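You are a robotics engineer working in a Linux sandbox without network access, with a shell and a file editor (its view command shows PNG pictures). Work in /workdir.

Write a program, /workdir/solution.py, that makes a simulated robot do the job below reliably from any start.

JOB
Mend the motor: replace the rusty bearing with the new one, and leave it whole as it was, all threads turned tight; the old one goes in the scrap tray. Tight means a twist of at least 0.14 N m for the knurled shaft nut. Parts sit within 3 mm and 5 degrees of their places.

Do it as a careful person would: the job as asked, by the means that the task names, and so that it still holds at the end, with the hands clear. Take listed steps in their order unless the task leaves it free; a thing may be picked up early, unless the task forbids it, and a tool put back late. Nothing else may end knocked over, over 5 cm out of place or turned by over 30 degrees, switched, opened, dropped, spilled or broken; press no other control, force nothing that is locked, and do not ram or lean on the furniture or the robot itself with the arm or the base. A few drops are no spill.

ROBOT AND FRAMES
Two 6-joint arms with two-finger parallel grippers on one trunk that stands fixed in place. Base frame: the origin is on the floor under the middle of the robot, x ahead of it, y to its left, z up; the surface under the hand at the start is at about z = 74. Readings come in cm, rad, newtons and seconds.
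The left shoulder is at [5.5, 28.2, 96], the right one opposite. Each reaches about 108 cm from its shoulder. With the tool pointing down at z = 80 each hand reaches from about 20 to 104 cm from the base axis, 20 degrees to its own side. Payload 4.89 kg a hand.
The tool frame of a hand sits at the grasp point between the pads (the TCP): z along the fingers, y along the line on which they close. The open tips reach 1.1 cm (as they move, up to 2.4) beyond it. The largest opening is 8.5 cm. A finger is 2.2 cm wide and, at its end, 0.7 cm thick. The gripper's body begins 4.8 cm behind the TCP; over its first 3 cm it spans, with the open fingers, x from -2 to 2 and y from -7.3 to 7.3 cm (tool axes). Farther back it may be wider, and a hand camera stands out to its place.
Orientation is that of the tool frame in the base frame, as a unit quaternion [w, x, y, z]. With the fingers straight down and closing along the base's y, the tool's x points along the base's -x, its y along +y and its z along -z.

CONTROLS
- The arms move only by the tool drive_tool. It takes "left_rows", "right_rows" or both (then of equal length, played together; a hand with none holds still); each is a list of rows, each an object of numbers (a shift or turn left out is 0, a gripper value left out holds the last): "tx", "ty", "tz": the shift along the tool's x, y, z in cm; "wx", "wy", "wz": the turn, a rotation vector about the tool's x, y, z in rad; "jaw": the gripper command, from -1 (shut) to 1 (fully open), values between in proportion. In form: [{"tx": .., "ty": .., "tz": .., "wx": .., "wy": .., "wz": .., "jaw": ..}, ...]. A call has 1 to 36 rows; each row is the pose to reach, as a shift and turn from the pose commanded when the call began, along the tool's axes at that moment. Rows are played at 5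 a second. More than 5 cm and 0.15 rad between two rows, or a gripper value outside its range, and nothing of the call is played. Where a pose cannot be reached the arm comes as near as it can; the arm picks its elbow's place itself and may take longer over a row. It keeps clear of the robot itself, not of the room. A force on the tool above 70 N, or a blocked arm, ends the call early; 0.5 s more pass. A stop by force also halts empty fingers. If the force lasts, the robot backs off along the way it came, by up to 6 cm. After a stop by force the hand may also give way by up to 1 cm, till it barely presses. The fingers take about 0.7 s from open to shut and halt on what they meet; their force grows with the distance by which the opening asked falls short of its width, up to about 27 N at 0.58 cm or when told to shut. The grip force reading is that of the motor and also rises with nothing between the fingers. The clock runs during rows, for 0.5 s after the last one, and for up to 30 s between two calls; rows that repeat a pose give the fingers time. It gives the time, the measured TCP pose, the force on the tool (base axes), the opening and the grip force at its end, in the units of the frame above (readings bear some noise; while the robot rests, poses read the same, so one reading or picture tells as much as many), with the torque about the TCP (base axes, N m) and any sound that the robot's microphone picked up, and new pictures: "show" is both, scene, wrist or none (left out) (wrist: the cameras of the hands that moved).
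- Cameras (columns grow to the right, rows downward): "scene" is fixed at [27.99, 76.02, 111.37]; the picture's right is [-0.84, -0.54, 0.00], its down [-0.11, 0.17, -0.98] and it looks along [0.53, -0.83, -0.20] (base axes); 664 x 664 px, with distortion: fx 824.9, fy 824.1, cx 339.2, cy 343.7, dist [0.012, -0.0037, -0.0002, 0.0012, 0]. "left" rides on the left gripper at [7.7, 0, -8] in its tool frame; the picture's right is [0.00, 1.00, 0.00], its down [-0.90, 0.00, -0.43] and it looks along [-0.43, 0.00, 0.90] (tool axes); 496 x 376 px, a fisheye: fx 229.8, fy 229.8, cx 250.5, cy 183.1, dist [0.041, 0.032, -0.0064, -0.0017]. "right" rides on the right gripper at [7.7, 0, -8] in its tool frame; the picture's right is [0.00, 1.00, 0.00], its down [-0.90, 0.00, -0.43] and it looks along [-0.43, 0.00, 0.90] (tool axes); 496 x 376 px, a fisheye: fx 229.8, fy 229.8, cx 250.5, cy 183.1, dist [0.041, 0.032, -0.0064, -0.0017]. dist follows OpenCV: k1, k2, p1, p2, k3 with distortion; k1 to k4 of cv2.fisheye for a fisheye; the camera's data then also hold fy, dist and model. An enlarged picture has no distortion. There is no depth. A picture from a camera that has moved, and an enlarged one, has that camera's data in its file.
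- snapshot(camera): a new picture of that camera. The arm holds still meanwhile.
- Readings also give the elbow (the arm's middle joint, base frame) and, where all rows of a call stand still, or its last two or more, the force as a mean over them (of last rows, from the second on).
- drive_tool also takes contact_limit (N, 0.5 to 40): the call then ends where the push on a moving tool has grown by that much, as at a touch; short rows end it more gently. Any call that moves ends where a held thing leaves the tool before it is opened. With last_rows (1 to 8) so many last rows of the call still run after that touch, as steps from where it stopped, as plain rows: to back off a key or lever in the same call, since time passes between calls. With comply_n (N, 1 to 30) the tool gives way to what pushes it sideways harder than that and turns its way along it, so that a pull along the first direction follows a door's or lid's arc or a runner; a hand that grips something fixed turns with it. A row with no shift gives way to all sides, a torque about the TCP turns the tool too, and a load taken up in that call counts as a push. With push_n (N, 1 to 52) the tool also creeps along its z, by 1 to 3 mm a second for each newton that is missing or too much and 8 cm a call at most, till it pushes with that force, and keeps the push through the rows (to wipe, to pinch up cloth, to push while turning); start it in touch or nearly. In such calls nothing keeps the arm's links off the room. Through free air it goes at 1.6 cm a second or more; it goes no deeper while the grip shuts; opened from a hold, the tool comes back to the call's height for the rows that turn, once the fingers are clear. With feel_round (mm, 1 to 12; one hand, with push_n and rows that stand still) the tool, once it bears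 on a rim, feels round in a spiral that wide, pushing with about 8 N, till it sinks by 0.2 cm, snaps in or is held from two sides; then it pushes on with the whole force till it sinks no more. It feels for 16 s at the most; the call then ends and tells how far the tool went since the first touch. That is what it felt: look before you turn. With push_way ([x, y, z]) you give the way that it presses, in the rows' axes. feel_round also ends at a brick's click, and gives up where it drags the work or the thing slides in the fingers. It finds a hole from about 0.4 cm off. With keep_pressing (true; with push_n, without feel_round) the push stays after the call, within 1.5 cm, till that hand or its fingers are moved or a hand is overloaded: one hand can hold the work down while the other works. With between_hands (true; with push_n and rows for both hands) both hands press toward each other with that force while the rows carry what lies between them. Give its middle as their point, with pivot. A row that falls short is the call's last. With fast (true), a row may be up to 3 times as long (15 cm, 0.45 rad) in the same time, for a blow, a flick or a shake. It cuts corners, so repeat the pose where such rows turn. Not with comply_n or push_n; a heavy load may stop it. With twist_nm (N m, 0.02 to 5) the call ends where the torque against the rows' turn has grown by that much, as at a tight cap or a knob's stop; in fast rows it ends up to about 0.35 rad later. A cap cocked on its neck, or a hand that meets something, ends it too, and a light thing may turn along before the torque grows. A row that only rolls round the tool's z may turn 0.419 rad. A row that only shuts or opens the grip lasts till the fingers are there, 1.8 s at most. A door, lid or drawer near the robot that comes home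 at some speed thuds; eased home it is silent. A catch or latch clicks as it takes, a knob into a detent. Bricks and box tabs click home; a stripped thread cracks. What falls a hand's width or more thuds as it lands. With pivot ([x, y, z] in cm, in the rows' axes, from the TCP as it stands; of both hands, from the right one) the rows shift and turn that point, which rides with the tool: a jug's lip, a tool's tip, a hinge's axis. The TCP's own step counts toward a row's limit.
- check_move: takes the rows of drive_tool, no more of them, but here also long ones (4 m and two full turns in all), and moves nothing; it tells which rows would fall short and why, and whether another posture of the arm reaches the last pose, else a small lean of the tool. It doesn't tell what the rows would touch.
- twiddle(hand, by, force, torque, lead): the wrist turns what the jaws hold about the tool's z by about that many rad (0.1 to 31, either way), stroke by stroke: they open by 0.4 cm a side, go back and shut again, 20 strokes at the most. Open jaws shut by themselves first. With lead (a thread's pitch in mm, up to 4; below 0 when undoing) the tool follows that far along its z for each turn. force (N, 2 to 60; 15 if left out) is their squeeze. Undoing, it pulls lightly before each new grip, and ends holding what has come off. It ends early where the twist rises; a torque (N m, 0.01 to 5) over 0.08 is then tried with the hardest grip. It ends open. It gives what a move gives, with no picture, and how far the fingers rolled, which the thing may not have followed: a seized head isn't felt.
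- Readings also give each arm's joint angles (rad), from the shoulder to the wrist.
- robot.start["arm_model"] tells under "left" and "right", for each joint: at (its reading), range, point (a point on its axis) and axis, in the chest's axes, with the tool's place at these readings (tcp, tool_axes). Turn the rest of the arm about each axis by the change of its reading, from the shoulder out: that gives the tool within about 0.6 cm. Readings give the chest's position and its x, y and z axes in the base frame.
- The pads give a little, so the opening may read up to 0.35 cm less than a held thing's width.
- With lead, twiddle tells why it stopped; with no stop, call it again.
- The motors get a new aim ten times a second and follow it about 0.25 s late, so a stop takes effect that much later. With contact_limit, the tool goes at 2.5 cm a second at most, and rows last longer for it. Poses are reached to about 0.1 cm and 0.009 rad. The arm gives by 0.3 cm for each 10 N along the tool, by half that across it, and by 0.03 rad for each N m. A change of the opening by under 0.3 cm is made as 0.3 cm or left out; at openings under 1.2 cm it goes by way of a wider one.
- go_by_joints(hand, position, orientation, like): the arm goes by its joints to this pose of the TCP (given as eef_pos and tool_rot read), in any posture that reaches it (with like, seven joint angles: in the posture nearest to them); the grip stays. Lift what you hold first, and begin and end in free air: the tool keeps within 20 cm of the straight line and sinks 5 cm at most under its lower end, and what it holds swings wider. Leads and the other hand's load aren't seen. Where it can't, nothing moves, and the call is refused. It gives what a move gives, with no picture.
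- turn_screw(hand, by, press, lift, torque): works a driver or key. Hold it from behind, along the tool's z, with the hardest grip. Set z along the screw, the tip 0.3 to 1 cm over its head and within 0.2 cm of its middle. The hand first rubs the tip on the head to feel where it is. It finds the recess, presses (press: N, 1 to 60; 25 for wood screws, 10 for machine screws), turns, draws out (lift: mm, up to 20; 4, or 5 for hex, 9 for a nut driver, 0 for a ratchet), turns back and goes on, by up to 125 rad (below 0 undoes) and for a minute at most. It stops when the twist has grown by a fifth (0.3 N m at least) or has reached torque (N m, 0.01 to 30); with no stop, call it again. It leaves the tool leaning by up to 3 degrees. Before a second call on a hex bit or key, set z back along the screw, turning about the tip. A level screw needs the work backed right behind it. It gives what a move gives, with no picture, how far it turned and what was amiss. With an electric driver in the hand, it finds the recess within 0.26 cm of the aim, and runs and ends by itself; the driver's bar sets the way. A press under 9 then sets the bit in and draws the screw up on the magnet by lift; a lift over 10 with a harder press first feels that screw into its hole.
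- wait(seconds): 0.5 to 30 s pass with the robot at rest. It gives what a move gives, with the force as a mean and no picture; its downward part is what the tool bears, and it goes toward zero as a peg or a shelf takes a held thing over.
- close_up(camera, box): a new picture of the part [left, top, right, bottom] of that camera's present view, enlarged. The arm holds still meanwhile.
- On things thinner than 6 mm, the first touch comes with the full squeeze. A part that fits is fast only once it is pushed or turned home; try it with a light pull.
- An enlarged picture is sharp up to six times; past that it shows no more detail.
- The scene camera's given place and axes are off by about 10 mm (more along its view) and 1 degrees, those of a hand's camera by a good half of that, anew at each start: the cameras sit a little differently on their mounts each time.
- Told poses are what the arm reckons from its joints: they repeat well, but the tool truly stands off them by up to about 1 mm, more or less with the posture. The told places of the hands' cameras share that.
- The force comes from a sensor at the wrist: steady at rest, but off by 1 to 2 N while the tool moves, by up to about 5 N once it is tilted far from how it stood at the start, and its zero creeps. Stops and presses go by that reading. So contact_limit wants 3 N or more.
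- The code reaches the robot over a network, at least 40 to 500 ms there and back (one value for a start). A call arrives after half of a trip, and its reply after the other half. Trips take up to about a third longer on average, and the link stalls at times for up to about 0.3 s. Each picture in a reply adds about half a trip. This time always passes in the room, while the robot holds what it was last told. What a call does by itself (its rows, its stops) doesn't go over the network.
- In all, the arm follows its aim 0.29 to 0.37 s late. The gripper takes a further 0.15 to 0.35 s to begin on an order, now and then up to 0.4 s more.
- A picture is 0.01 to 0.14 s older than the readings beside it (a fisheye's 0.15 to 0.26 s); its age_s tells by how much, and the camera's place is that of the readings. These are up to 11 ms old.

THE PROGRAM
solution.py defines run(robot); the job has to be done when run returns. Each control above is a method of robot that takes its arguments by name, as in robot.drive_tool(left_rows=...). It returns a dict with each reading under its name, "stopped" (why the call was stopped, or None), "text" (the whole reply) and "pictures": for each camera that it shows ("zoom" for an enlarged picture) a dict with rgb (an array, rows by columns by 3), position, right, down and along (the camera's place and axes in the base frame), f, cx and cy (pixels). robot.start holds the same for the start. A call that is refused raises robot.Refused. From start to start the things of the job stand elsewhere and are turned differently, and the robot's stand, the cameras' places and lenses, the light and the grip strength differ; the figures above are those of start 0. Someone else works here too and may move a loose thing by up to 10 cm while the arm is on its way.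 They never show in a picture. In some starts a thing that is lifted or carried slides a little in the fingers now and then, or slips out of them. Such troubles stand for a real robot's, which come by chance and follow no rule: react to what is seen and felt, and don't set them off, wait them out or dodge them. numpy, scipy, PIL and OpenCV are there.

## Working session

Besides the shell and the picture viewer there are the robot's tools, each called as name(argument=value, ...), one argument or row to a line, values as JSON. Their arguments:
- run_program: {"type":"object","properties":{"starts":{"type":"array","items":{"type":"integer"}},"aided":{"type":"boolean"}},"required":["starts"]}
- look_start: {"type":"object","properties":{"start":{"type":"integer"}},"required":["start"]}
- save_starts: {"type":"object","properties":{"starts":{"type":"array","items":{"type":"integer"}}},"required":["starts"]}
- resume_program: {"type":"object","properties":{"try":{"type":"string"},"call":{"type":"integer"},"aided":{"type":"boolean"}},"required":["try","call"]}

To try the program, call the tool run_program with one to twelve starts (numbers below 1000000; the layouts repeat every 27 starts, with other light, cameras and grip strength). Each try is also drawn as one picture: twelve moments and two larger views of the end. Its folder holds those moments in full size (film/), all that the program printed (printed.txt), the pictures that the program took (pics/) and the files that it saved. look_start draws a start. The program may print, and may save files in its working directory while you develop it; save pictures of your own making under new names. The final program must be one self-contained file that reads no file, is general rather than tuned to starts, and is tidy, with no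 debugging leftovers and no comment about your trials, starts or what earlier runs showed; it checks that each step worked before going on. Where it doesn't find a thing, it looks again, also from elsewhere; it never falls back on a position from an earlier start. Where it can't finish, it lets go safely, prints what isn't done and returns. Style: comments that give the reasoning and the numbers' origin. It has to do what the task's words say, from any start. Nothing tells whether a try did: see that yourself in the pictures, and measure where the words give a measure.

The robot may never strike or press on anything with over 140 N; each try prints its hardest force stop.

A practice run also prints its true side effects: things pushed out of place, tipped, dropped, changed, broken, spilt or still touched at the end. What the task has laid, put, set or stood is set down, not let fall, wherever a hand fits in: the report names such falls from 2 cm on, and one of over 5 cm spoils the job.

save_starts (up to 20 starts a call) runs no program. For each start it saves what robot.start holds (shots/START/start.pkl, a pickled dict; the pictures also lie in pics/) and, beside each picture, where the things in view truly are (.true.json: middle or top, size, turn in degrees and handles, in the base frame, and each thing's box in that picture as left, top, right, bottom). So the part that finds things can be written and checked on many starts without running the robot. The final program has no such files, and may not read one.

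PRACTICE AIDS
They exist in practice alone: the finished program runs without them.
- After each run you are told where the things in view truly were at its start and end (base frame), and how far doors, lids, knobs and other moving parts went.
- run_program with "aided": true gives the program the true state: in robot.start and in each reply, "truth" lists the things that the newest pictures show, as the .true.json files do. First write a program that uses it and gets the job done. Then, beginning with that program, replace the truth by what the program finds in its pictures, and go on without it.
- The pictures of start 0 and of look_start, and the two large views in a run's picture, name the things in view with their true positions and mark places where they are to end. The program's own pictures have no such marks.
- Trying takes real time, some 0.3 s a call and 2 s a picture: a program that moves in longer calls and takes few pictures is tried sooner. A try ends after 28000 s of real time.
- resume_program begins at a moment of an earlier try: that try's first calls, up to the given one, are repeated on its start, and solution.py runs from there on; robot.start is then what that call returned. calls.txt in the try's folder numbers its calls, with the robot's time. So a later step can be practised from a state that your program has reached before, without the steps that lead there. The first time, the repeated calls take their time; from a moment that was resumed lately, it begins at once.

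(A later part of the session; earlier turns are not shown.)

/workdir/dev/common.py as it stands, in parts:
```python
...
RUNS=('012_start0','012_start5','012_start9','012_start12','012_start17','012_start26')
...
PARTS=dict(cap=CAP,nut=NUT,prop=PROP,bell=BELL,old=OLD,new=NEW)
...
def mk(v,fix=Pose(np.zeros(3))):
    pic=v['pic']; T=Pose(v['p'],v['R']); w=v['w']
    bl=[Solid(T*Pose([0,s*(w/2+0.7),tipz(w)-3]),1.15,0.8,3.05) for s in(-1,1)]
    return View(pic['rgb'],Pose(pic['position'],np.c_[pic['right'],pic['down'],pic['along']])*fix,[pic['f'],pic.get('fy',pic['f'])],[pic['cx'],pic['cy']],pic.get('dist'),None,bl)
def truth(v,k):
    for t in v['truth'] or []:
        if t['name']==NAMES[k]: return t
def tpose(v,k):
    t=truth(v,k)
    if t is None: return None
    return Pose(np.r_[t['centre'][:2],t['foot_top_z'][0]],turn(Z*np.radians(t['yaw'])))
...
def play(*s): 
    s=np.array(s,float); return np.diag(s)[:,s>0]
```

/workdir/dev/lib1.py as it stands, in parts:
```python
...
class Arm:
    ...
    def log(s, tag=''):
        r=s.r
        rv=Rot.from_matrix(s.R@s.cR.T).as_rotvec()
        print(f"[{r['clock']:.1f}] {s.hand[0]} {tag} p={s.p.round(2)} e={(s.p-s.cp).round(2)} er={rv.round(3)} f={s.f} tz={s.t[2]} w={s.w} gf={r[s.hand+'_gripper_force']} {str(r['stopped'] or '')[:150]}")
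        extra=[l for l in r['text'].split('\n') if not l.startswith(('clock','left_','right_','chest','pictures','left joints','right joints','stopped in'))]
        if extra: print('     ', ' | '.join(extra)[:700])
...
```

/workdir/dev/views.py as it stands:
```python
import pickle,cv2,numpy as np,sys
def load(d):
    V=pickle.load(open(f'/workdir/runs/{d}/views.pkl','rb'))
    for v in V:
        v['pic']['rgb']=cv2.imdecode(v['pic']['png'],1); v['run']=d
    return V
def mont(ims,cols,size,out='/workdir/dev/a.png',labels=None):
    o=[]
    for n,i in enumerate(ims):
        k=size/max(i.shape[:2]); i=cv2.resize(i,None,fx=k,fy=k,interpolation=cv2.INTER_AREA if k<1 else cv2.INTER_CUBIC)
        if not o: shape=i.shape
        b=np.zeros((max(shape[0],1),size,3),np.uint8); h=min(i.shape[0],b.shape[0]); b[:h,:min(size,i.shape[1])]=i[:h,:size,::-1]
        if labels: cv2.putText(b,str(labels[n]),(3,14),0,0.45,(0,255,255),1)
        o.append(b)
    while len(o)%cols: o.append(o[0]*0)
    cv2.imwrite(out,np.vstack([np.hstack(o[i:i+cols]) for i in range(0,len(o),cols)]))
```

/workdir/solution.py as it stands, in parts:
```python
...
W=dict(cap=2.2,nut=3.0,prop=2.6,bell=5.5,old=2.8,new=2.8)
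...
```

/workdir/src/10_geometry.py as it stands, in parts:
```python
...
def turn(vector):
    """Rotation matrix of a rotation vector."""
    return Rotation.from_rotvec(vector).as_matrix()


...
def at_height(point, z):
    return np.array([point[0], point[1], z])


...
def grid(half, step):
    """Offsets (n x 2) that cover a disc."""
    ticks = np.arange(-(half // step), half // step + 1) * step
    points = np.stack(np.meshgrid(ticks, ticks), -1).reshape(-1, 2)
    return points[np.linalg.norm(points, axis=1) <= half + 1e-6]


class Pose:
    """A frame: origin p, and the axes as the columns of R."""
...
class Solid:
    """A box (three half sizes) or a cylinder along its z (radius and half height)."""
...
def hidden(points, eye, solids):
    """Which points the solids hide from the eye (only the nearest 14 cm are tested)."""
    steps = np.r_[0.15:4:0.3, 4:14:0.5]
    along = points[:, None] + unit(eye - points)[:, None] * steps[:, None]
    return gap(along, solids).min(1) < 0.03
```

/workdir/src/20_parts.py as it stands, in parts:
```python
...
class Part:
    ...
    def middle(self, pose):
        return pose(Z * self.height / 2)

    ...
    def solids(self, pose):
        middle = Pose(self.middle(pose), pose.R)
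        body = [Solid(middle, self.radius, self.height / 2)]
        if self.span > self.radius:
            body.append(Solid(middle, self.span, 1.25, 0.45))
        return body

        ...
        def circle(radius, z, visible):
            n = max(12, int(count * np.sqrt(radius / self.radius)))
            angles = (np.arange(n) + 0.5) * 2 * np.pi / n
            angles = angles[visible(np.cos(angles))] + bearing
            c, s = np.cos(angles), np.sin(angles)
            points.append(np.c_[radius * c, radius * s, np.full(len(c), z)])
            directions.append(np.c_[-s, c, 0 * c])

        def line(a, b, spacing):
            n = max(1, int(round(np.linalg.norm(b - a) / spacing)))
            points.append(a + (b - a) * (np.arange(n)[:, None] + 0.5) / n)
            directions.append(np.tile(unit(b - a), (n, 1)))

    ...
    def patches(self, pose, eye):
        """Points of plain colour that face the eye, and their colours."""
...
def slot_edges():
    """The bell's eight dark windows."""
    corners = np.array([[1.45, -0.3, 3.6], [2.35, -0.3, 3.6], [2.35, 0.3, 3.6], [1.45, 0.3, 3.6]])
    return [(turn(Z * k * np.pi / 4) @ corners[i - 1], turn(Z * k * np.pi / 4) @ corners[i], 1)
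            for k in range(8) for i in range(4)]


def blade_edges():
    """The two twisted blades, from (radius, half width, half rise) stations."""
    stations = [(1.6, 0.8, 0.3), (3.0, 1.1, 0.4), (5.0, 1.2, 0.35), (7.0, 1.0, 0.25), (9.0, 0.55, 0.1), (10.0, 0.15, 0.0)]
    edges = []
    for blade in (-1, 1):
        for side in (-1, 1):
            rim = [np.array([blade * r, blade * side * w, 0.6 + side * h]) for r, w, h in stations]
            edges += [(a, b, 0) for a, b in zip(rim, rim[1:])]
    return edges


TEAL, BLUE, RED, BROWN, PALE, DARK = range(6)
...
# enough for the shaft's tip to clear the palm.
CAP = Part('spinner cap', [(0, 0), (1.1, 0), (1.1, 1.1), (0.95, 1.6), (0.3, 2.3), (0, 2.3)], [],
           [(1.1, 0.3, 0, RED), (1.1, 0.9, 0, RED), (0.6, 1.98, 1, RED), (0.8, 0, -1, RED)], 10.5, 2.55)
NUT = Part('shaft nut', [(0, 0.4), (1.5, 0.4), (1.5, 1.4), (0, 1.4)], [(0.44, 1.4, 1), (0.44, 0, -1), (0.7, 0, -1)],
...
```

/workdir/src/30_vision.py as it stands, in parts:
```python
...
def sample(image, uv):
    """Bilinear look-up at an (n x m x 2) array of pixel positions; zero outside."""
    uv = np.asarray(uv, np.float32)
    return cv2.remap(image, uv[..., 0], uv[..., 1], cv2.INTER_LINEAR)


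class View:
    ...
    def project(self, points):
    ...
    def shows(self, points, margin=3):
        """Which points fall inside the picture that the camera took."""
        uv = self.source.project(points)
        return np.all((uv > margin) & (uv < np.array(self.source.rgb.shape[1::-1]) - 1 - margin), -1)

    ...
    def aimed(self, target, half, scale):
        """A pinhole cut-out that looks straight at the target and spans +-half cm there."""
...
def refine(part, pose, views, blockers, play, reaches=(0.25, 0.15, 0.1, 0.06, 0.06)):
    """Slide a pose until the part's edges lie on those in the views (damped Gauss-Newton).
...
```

View /workdir/dev/a.png

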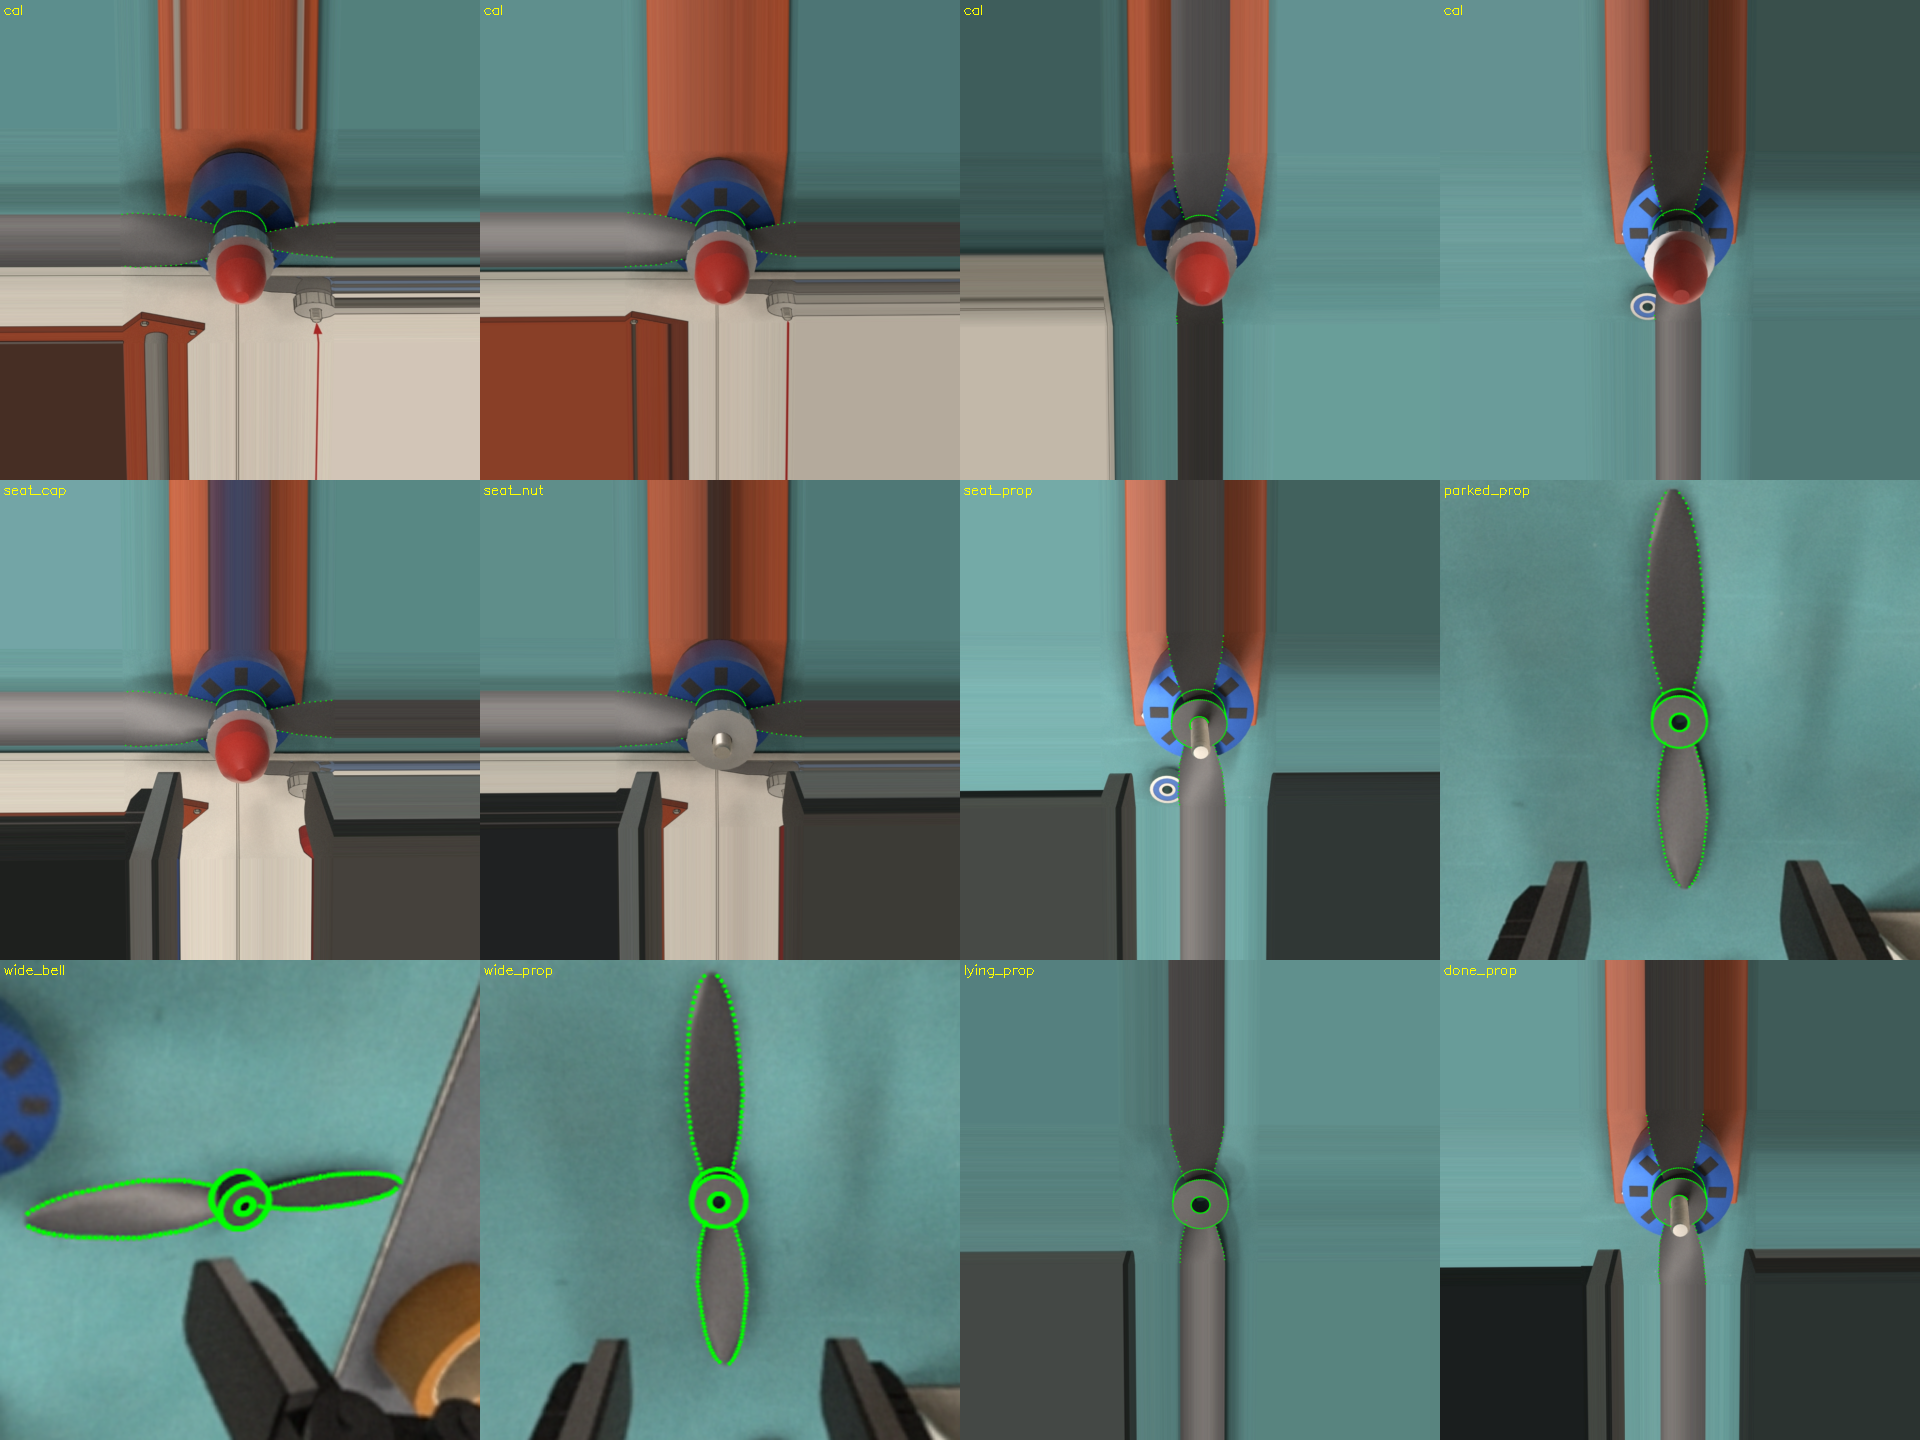

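```bash
cd /workdir/dev && python - <<'EOF'
import re
p='/workdir/src/20_parts.py'; s=open(p).read()
s=s.replace("[(1.6, 0.8, 0.3), (3.0, 1.1, 0.4), (5.0, 1.2, 0.35), (7.0, 1.0, 0.25), (9.0, 0.55, 0.1), (10.0, 0.15, 0.0)]","[(1.4, 0.73, 0.37), (3, 1.13, 0.46), (5, 1.3, 0.4), (8, 1.02, 0.2), (9.5, 0.58, 0.08), (10, 0.2, 0.03)]")
s=s.replace("[[1.45, -0.3, 3.6], [2.35, -0.3, 3.6], [2.35, 0.3, 3.6], [1.45, 0.3, 3.6]]","[[1.5, -0.3, 3.6], [2.4, -0.3, 3.6], [2.4, 0.3, 3.6], [1.5, 0.3, 3.6]]")
s=s.replace("(1.1, 1.1), (0.95, 1.6)","(1.1, 0.9), (0.95, 1.6)").replace("(1.1, 0.9, 0, RED)","(1.1, 0.8, 0, RED)")
open(p,'w').write(s)
EOF
python t_cal.py | cut -c1-250; cat > t_col.py <<'EOF'
from common import *
import matplotlib; matplotlib.use('Agg'); import matplotlib.pyplot as plt
FIX=pickle.load(open('fix.pkl','rb'))
D={}
for run in RUNS:
    V=load(run); x=FIX[run]; fix=Pose(x[:3],turn(x[3:])); M=tpose(V[2],'cap').p
    im=V[1]['pic']['rgb'].astype(float)+4; l=np.log(im); a,b=l[...,0]-l[...,1],l[...,2]-l[...,1]
    teal=(a<-0.25)&(abs(b)<0.25)&(im[...,1]>60); W=np.median(l[teal],0); print(run,np.exp(W),W[0]-W[1],W[2]-W[1])
    def add(name,view,P,bl):
        keep=view.shows(P)&~hidden(P,view.pose.p,view.blockers+bl)
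        if keep.any(): D.setdefault(name,[]).append(np.log(sample(cv2.GaussianBlur(view.rgb,(0,0),1.5 if view.fisheye is None else .5),view.project(P[keep])[None])[0].astype(float)+4)-W)
    for v in V[1:]:
        view=mk(v,fix); k=v['tag'].split('_')[-1]; bl=[Solid(Pose(at_height(M,80)),0.45,5.4)]
        if v['tag'] in('over',):
            t=truth(v,'tray'); add('tray',view,np.c_[grid(4,1)+t['centre'][:2],np.full(len(grid(4,1)),74.4)],[])
        if v['tag'] in('seat_old','done_new','seat_bell'):
            add('plate',view,np.array([[-3.9,y,74.8] for y in np.linspace(-2.5,2.5,8)]+[[x,s*4,74.8] for x in(-2,-1,0,1) for s in(-1,1)])+at_height(M,0),[Solid(Pose(at_height(M,79.5)),2.9,2.4)])
        if k not in PARTS or truth(v,k) is None or truth(v,k)['tilt']>3: continue
        part=PARTS[k]; t=tpose(v,k)
        t=refine(part,t,[view.aimed(part.middle(t),part.radius+1.5,40)],bl,play(.1,.1,.1,.02,.02,.02))
        P,C=part.patches(t,view.pose.p)
        for c in set(C): add(k+'_'+'teal blue red brown pale dark'.split()[c],view,P[C==c],bl)
        if k=='prop': add('blade',view,t(np.array([[s*r,y,.6] for s in(-1,1) for r in(3,4,5,6,7,8) for y in(-.4,.4)])),bl)
        if v['tag'].split('_')[0] in('parked','lying','low') and k!='prop':
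            a=np.arange(24)*np.pi/12
            for r in(.3,1.5): add('bench',view,np.c_[np.cos(a)*(part.radius+r),np.sin(a)*(part.radius+r),0*a]+at_height(t.p,74),part.solids(t))
fig,ax=plt.subplots(1,2,figsize=(18,9))
for n,d in D.items():
    d=np.concatenate(d); f=np.c_[d[:,0]-d[:,1],d[:,2]-d[:,1],d.mean(1)]
    print('%-11s'%n,*[np.percentile(f[:,i],[1,10,50,90,99]).round(2) for i in range(3)])
    ax[0].plot(f[:,0],f[:,1],'.',ms=2,label=n); ax[1].plot(f[:,0],f[:,2],'.',ms=2)
ax[0].legend(markerscale=6); ax[0].grid(); ax[1].grid(); plt.tight_layout(); plt.savefig('a.png',dpi=90)
EOF
python t_col.py
```

```text
012_start0 [-0.366 -0.368  0.8  ] [ 0.009 -0.216  0.03 ] [[0.05, 0.01, -0.05], [-0.02, 0.02, 0.02], [-0.03, 0.01, 0.07], [-0.06, 0.06, 0.03], [-0.08, 0.0, 0.02]]
012_start5 [ 0.328 -0.372 -0.416] [-0.417 -0.707  0.101] [[0.02, 0.04, -0.07], [0.02, 0.04, -0.05], [0.03, 0.11, -0.0], [-0.06, 0.02, -0.04], [0.02, 0.02, -0.06]]
012_start9 [ 0.018 -0.068  0.308] [0.111 0.068 0.089] [[0.06, 0.01, -0.05], [0.03, 0.03, 0.02], [0.06, 0.03, 0.0], [0.04, 0.06, -0.02], [-0.03, -0.03, -0.05]]
012_start12 [0.199 0.159 0.824] [-0.836  0.039  0.003] [[-0.05, 0.0, -0.01], [-0.09, -0.0, 0.12], [-0.03, -0.09, 0.15], [-0.03, 0.02, 0.14]]
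012_start17 [ 0.035 -0.938  0.819] [-0.321 -0.456  0.085] [[0.05, 0.03, -0.09], [0.03, 0.03, -0.0], [0.06, 0.01, 0.08], [0.01, 0.06, 0.03], [-0.07, 0.01, 0.02]]
012_start26 [0.601 0.221 0.153] [-0.6    0.583 -0.016] [[0.03, -0.02, -0.08], [0.03, 0.03, -0.01], [0.02, -0.01, 0.05], [0.01, 0.02, 0.02], [-0.05, -0.03, 0.03]]Traceback (most recent call last):
  File "/workdir/dev/t_col.py", line 2, in <module>
    import matplotlib; matplotlib.use('Agg'); import matplotlib.pyplot as plt
    ^^^^^^^^^^^^^^^^^
ModuleNotFoundError: No module named 'matplotlib'
```

View /workdir/dev/a.png

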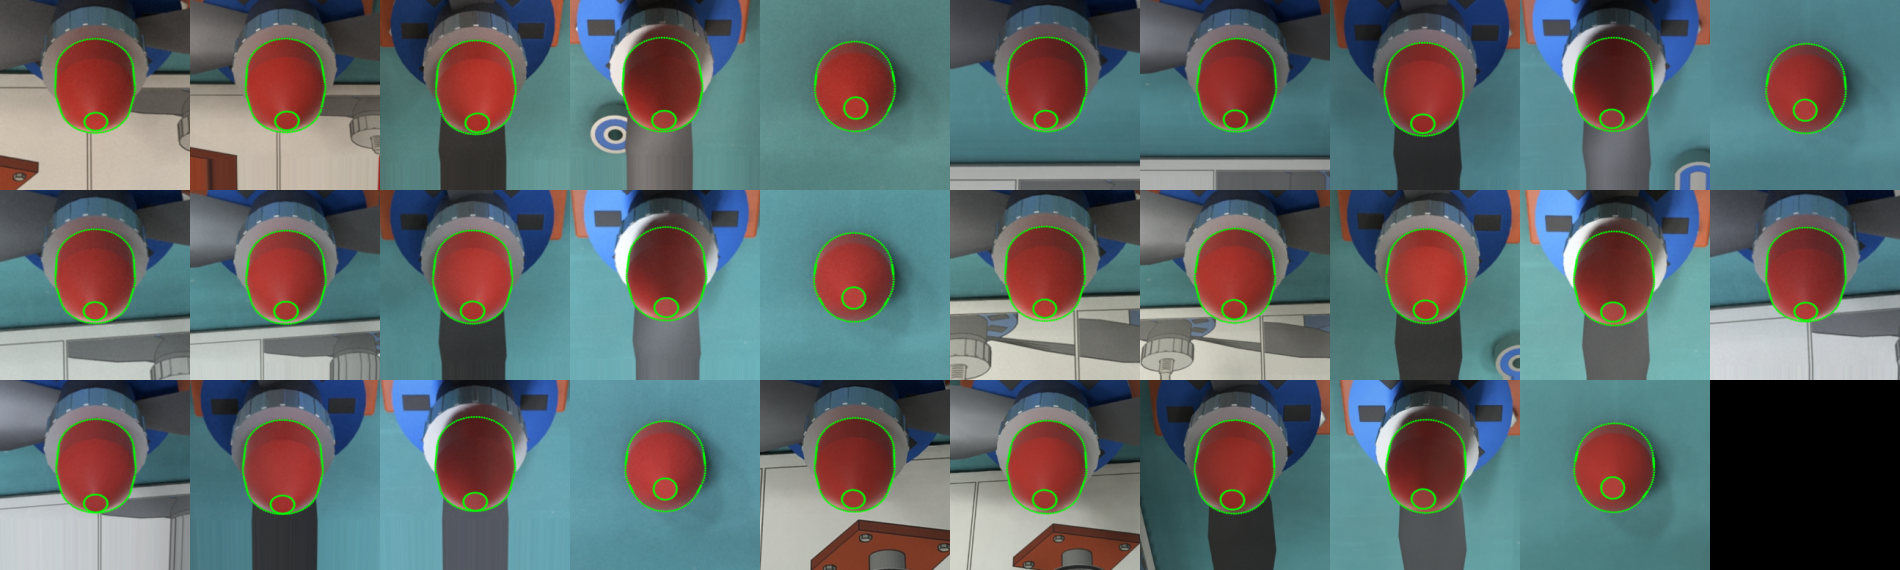

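```bash
cd /workdir/dev && python - <<'EOF'
s=open('t_col.py').read()
s=s.replace("import matplotlib; matplotlib.use('Agg'); import matplotlib.pyplot as plt\n","")
s=s[:s.index('fig,ax')]+'''
img=np.full((800,1600,3),255,np.uint8); cols=[(0,0,255),(0,140,255),(0,0,120),(160,160,0),(150,150,150),(0,0,0),(200,0,200),(255,0,0),(30,70,120),(255,150,100),(0,200,0),(0,200,200)]
for o in(0,800):
    for g in np.arange(-1,2.6,.5): cv2.line(img,(int(o+(g+1)*220),0),(int(o+(g+1)*220),800),(220,220,220)); cv2.putText(img,str(g),(int(o+(g+1)*220),795),0,.4,(0,0,0))
for g in np.arange(-2,2,.5): cv2.line(img,(0,int(350-g*220)),(1600,int(350-g*220)),(220,220,220)); cv2.putText(img,str(g),(0,int(350-g*220)),0,.4,(0,0,0))
for j,(n,d) in enumerate(D.items()):
    d=np.concatenate(d); f=np.c_[d[:,0]-d[:,1],d[:,2]-d[:,1],d.mean(1)]
    print('%-11s'%n,*[np.percentile(f[:,i],[1,10,50,90,99]).round(2) for i in range(3)])
    for a,b,c in f: cv2.circle(img,(int((a+1)*220),int(350-b*220)),1,cols[j]); cv2.circle(img,(800+int((a+1)*220),int(350-c*220)),1,cols[j])
    cv2.putText(img,n,(620,20+18*j),0,.55,cols[j],2)
cv2.imwrite('a.png',img)
'''
open('t_col.py','w').write(s)
EOF
python t_col.py
```

```text
012_start0 [108. 158. 154.] -0.380463805902747 -0.025642430613337375Traceback (most recent call last):
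  File "/workdir/dev/t_col.py", line 14, in <module>
    t=truth(v,'tray'); add('tray',view,np.c_[grid(4,1)+t['centre'][:2],np.full(len(grid(4,1)),74.4)],[])
                                                       ~^^^^^^^^^^
TypeError: 'NoneType' object is not subscriptable
```

View /workdir/dev/a.png

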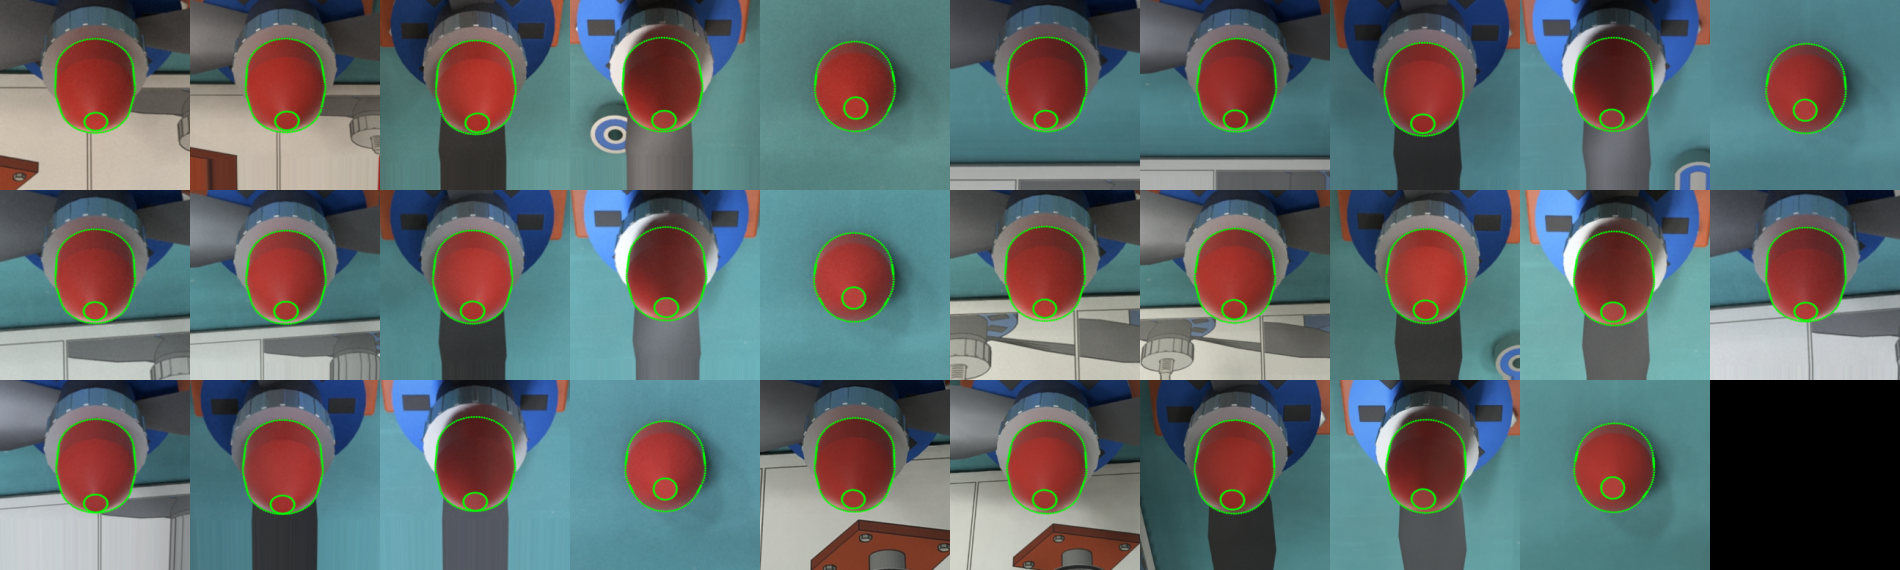

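```bash
cd /workdir/dev && sed -i "s/t=truth(v,'tray'); add/t=truth(v,'tray') or truth(V[0],'tray'); t and add/" t_col.py && python t_col.py
```

```text
012_start0 [108. 158. 154.] -0.380463805902747 -0.025642430613337375
012_start5 [ 95. 149. 156.] -0.45006941434491843 0.0459097013040779
012_start9 [100. 161. 168.] -0.4762341789963713 0.04255961441879563
012_start12 [105. 162. 161.] -0.43363598507486056 -0.0061919702479205085
012_start17 [ 89. 143. 154.] -0.4742082605277673 0.07410797215372256
012_start26 [ 94. 148. 151.] -0.45391749149411087 0.02006756305080959
tray        [1.19 1.23 1.29 1.34 1.38] [-0.16 -0.14 -0.12 -0.1  -0.08] [-0.38 -0.31 -0.25 -0.2  -0.18]
cap_red     [-0.29  0.38  1.23  1.57  1.86] [-0.25 -0.15 -0.08  0.05  0.61] [-2.21 -1.57 -0.65 -0.23  0.06]
bench       [-0.48 -0.03 -0.01  0.02  0.27] [-0.05 -0.01  0.01  0.02  0.63] [-1.   -0.57 -0.21 -0.04  0.08]
nut_pale    [0.4  0.42 0.43 0.44 0.45] [-0.08 -0.07 -0.04 -0.02 -0.  ] [-0.7  -0.43 -0.    0.2   0.62]
prop_dark   [0.4  0.42 0.43 0.45 0.46] [-0.08 -0.05 -0.01  0.    0.02] [-1.58 -1.11 -0.34 -0.1   0.03]
blade       [0.4  0.41 0.42 0.44 0.45] [-0.05 -0.02 -0.    0.01  0.02] [-1.17 -0.86 -0.34 -0.06  0.06]
plate       [0.97 0.99 1.06 1.11 1.13] [-0.44 -0.42 -0.37 -0.31 -0.29] [-0.8  -0.63 -0.3  -0.07  0.04]
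bell_blue   [-0.36 -0.2  -0.15 -0.06  0.35] [0.35 0.53 0.58 0.61 0.63] [-1.48 -0.96 -0.74 -0.56 -0.44]
old_brown   [0.62 0.81 0.87 0.9  0.93] [-0.42 -0.38 -0.33 -0.26 -0.16] [-2.07 -1.4  -0.8  -0.54 -0.44]
new_blue    [-0.06 -0.04  0.03  0.17  0.28] [0.25 0.38 0.47 0.5  0.53] [-1.25 -0.98 -0.44 -0.21 -0.17]
new_pale    [0.35 0.38 0.45 0.47 0.47] [-0.13 -0.12 -0.09  0.01  0.04] [-0.45 -0.17  0.06  0.22  0.34]
```

```bash
cd /workdir/dev && cat > t_lay.py <<'EOF'
import json,glob,numpy as np
for s in range(27):
    T={}
    for f in glob.glob(f'../shots/{s}/pics/*.true.json'):
        for t in json.load(open(f))['things']: T.setdefault(t['name'],t)
    m=np.array(T['motor bell']['centre'][:2]) if 'motor bell' in T else np.zeros(2)
    g=lambda n:(np.round(np.array(T[n]['centre'][:2])-m,1).tolist(),T[n]['yaw']) if n in T else None
    near=[(n,np.round(np.array(t['centre'][:2])-m).tolist()) for n,t in T.items() if 'centre' in t and np.hypot(*(np.array(t['centre'][:2])-m))<38 and n not in('motor bell','long propeller','knurled shaft nut','spinner cap','motor leaflet','scrap tray','new bearing','rusty bearing')]
    print(s,m,'leaf',g('motor leaflet'),'tray',g('scrap tray'),'new',g('new bearing'),near)
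EOF
python t_lay.py; python -c "
from views import *
ims=[]
for r in ('012_start0','012_start5','012_start9','012_start12','012_start17','012_start26'):
    V=load(r); ims+=[V[0]['pic']['rgb'],V[1]['pic']['rgb']]
mont(ims,4,496)
"
```

```text
0 [75.5 17.5] leaf ([14.9, -0.1], -90.0) tray ([0.0, -30.0], -90.0) new ([-2.3, -10.3], -152.0) []
1 [80.5  2.5] leaf None tray ([0.0, -30.0], -90.0) new ([-10.2, -4.1], -51.0) []
2 [80.5 17.5] leaf None tray ([2.3, -19.0], -19.0) new ([-10.7, -22.3], 16.0) []
3 [85.5 22.5] leaf None tray None new ([-8.5, -13.2], 160.0) []
4 [85.5  7.5] leaf None tray ([-10.8, -20.9], 159.0) new ([-4.0, 11.9], -77.0) []
5 [85.5 22.5] leaf None tray None new ([4.5, -13.3], -20.0) []
6 [80.5  7.5] leaf None tray ([-8.1, -23.5], -142.0) new ([-8.8, -0.2], -154.0) []
7 [75.5  7.5] leaf None tray ([-10.0, -21.7], -33.0) new ([-8.4, 6.9], -168.0) []
8 [80.5 12.5] leaf None tray ([0.0, -30.0], -90.0) new ([2.4, -9.6], 73.0) []
9 [90.5 17.5] leaf None tray None new ([-13.0, -10.9], 63.0) []
10 [80.5 12.5] leaf None tray ([0.0, -30.0], -90.0) new ([-4.0, -9.3], -2.0) []
11 [80.5  7.5] leaf None tray None new ([-12.5, -19.8], -164.0) []
12 [85.5  7.5] leaf None tray None new ([-5.3, 12.4], 141.0) []
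13 [85.5  7.5] leaf None tray None new ([-6.9, -30.2], 118.0) []
14 [80.5 17.5] leaf None tray ([-9.7, -9.6], -162.0) new ([-13.0, -21.6], 143.0) []
15 [90.5 17.5] leaf None tray None new ([-5.0, -10.6], -27.0) []
16 [85.5 22.5] leaf None tray ([0.0, -30.0], -90.0) new ([-4.5, -14.2], 82.0) []
17 [80.5  7.5] leaf ([17.5, 0.8], -84.0) tray ([0.0, -30.0], -90.0) new ([-14.8, -12.1], 113.0) []
18 [85.5 22.5] leaf None tray None new ([-6.3, -10.0], -96.0) []
19 [80.5  2.5] leaf None tray ([0.0, -30.0], -90.0) new ([-3.2, -15.3], -14.0) []
20 [85.5  2.5] leaf None tray None new ([-4.4, -26.3], -72.0) []
21 [80.5  7.5] leaf ([20.3, 0.4], -90.0) tray ([-0.3, -19.3], 154.0) new ([-10.4, 0.4], -167.0) []
22 [90.5 17.5] leaf None tray ([-12.4, -24.4], 83.0) new ([-13.7, -11.0], -135.0) []
23 [85.5 22.5] leaf None tray ([-10.2, -23.0], 53.0) new ([-1.8, -9.6], -38.0) []
24 [80.5 12.5] leaf None tray ([-7.0, -22.3], -114.0) new ([5.2, -15.3], -35.0) []
25 [80.5 17.5] leaf None tray ([0.0, -30.0], -90.0) new ([-6.7, -11.5], 41.0) []
26 [75.5  2.5] leaf ([13.9, 6.4], -86.0) tray ([0.0, -30.0], -90.0) new ([-12.5, -5.8], 103.0) []
```

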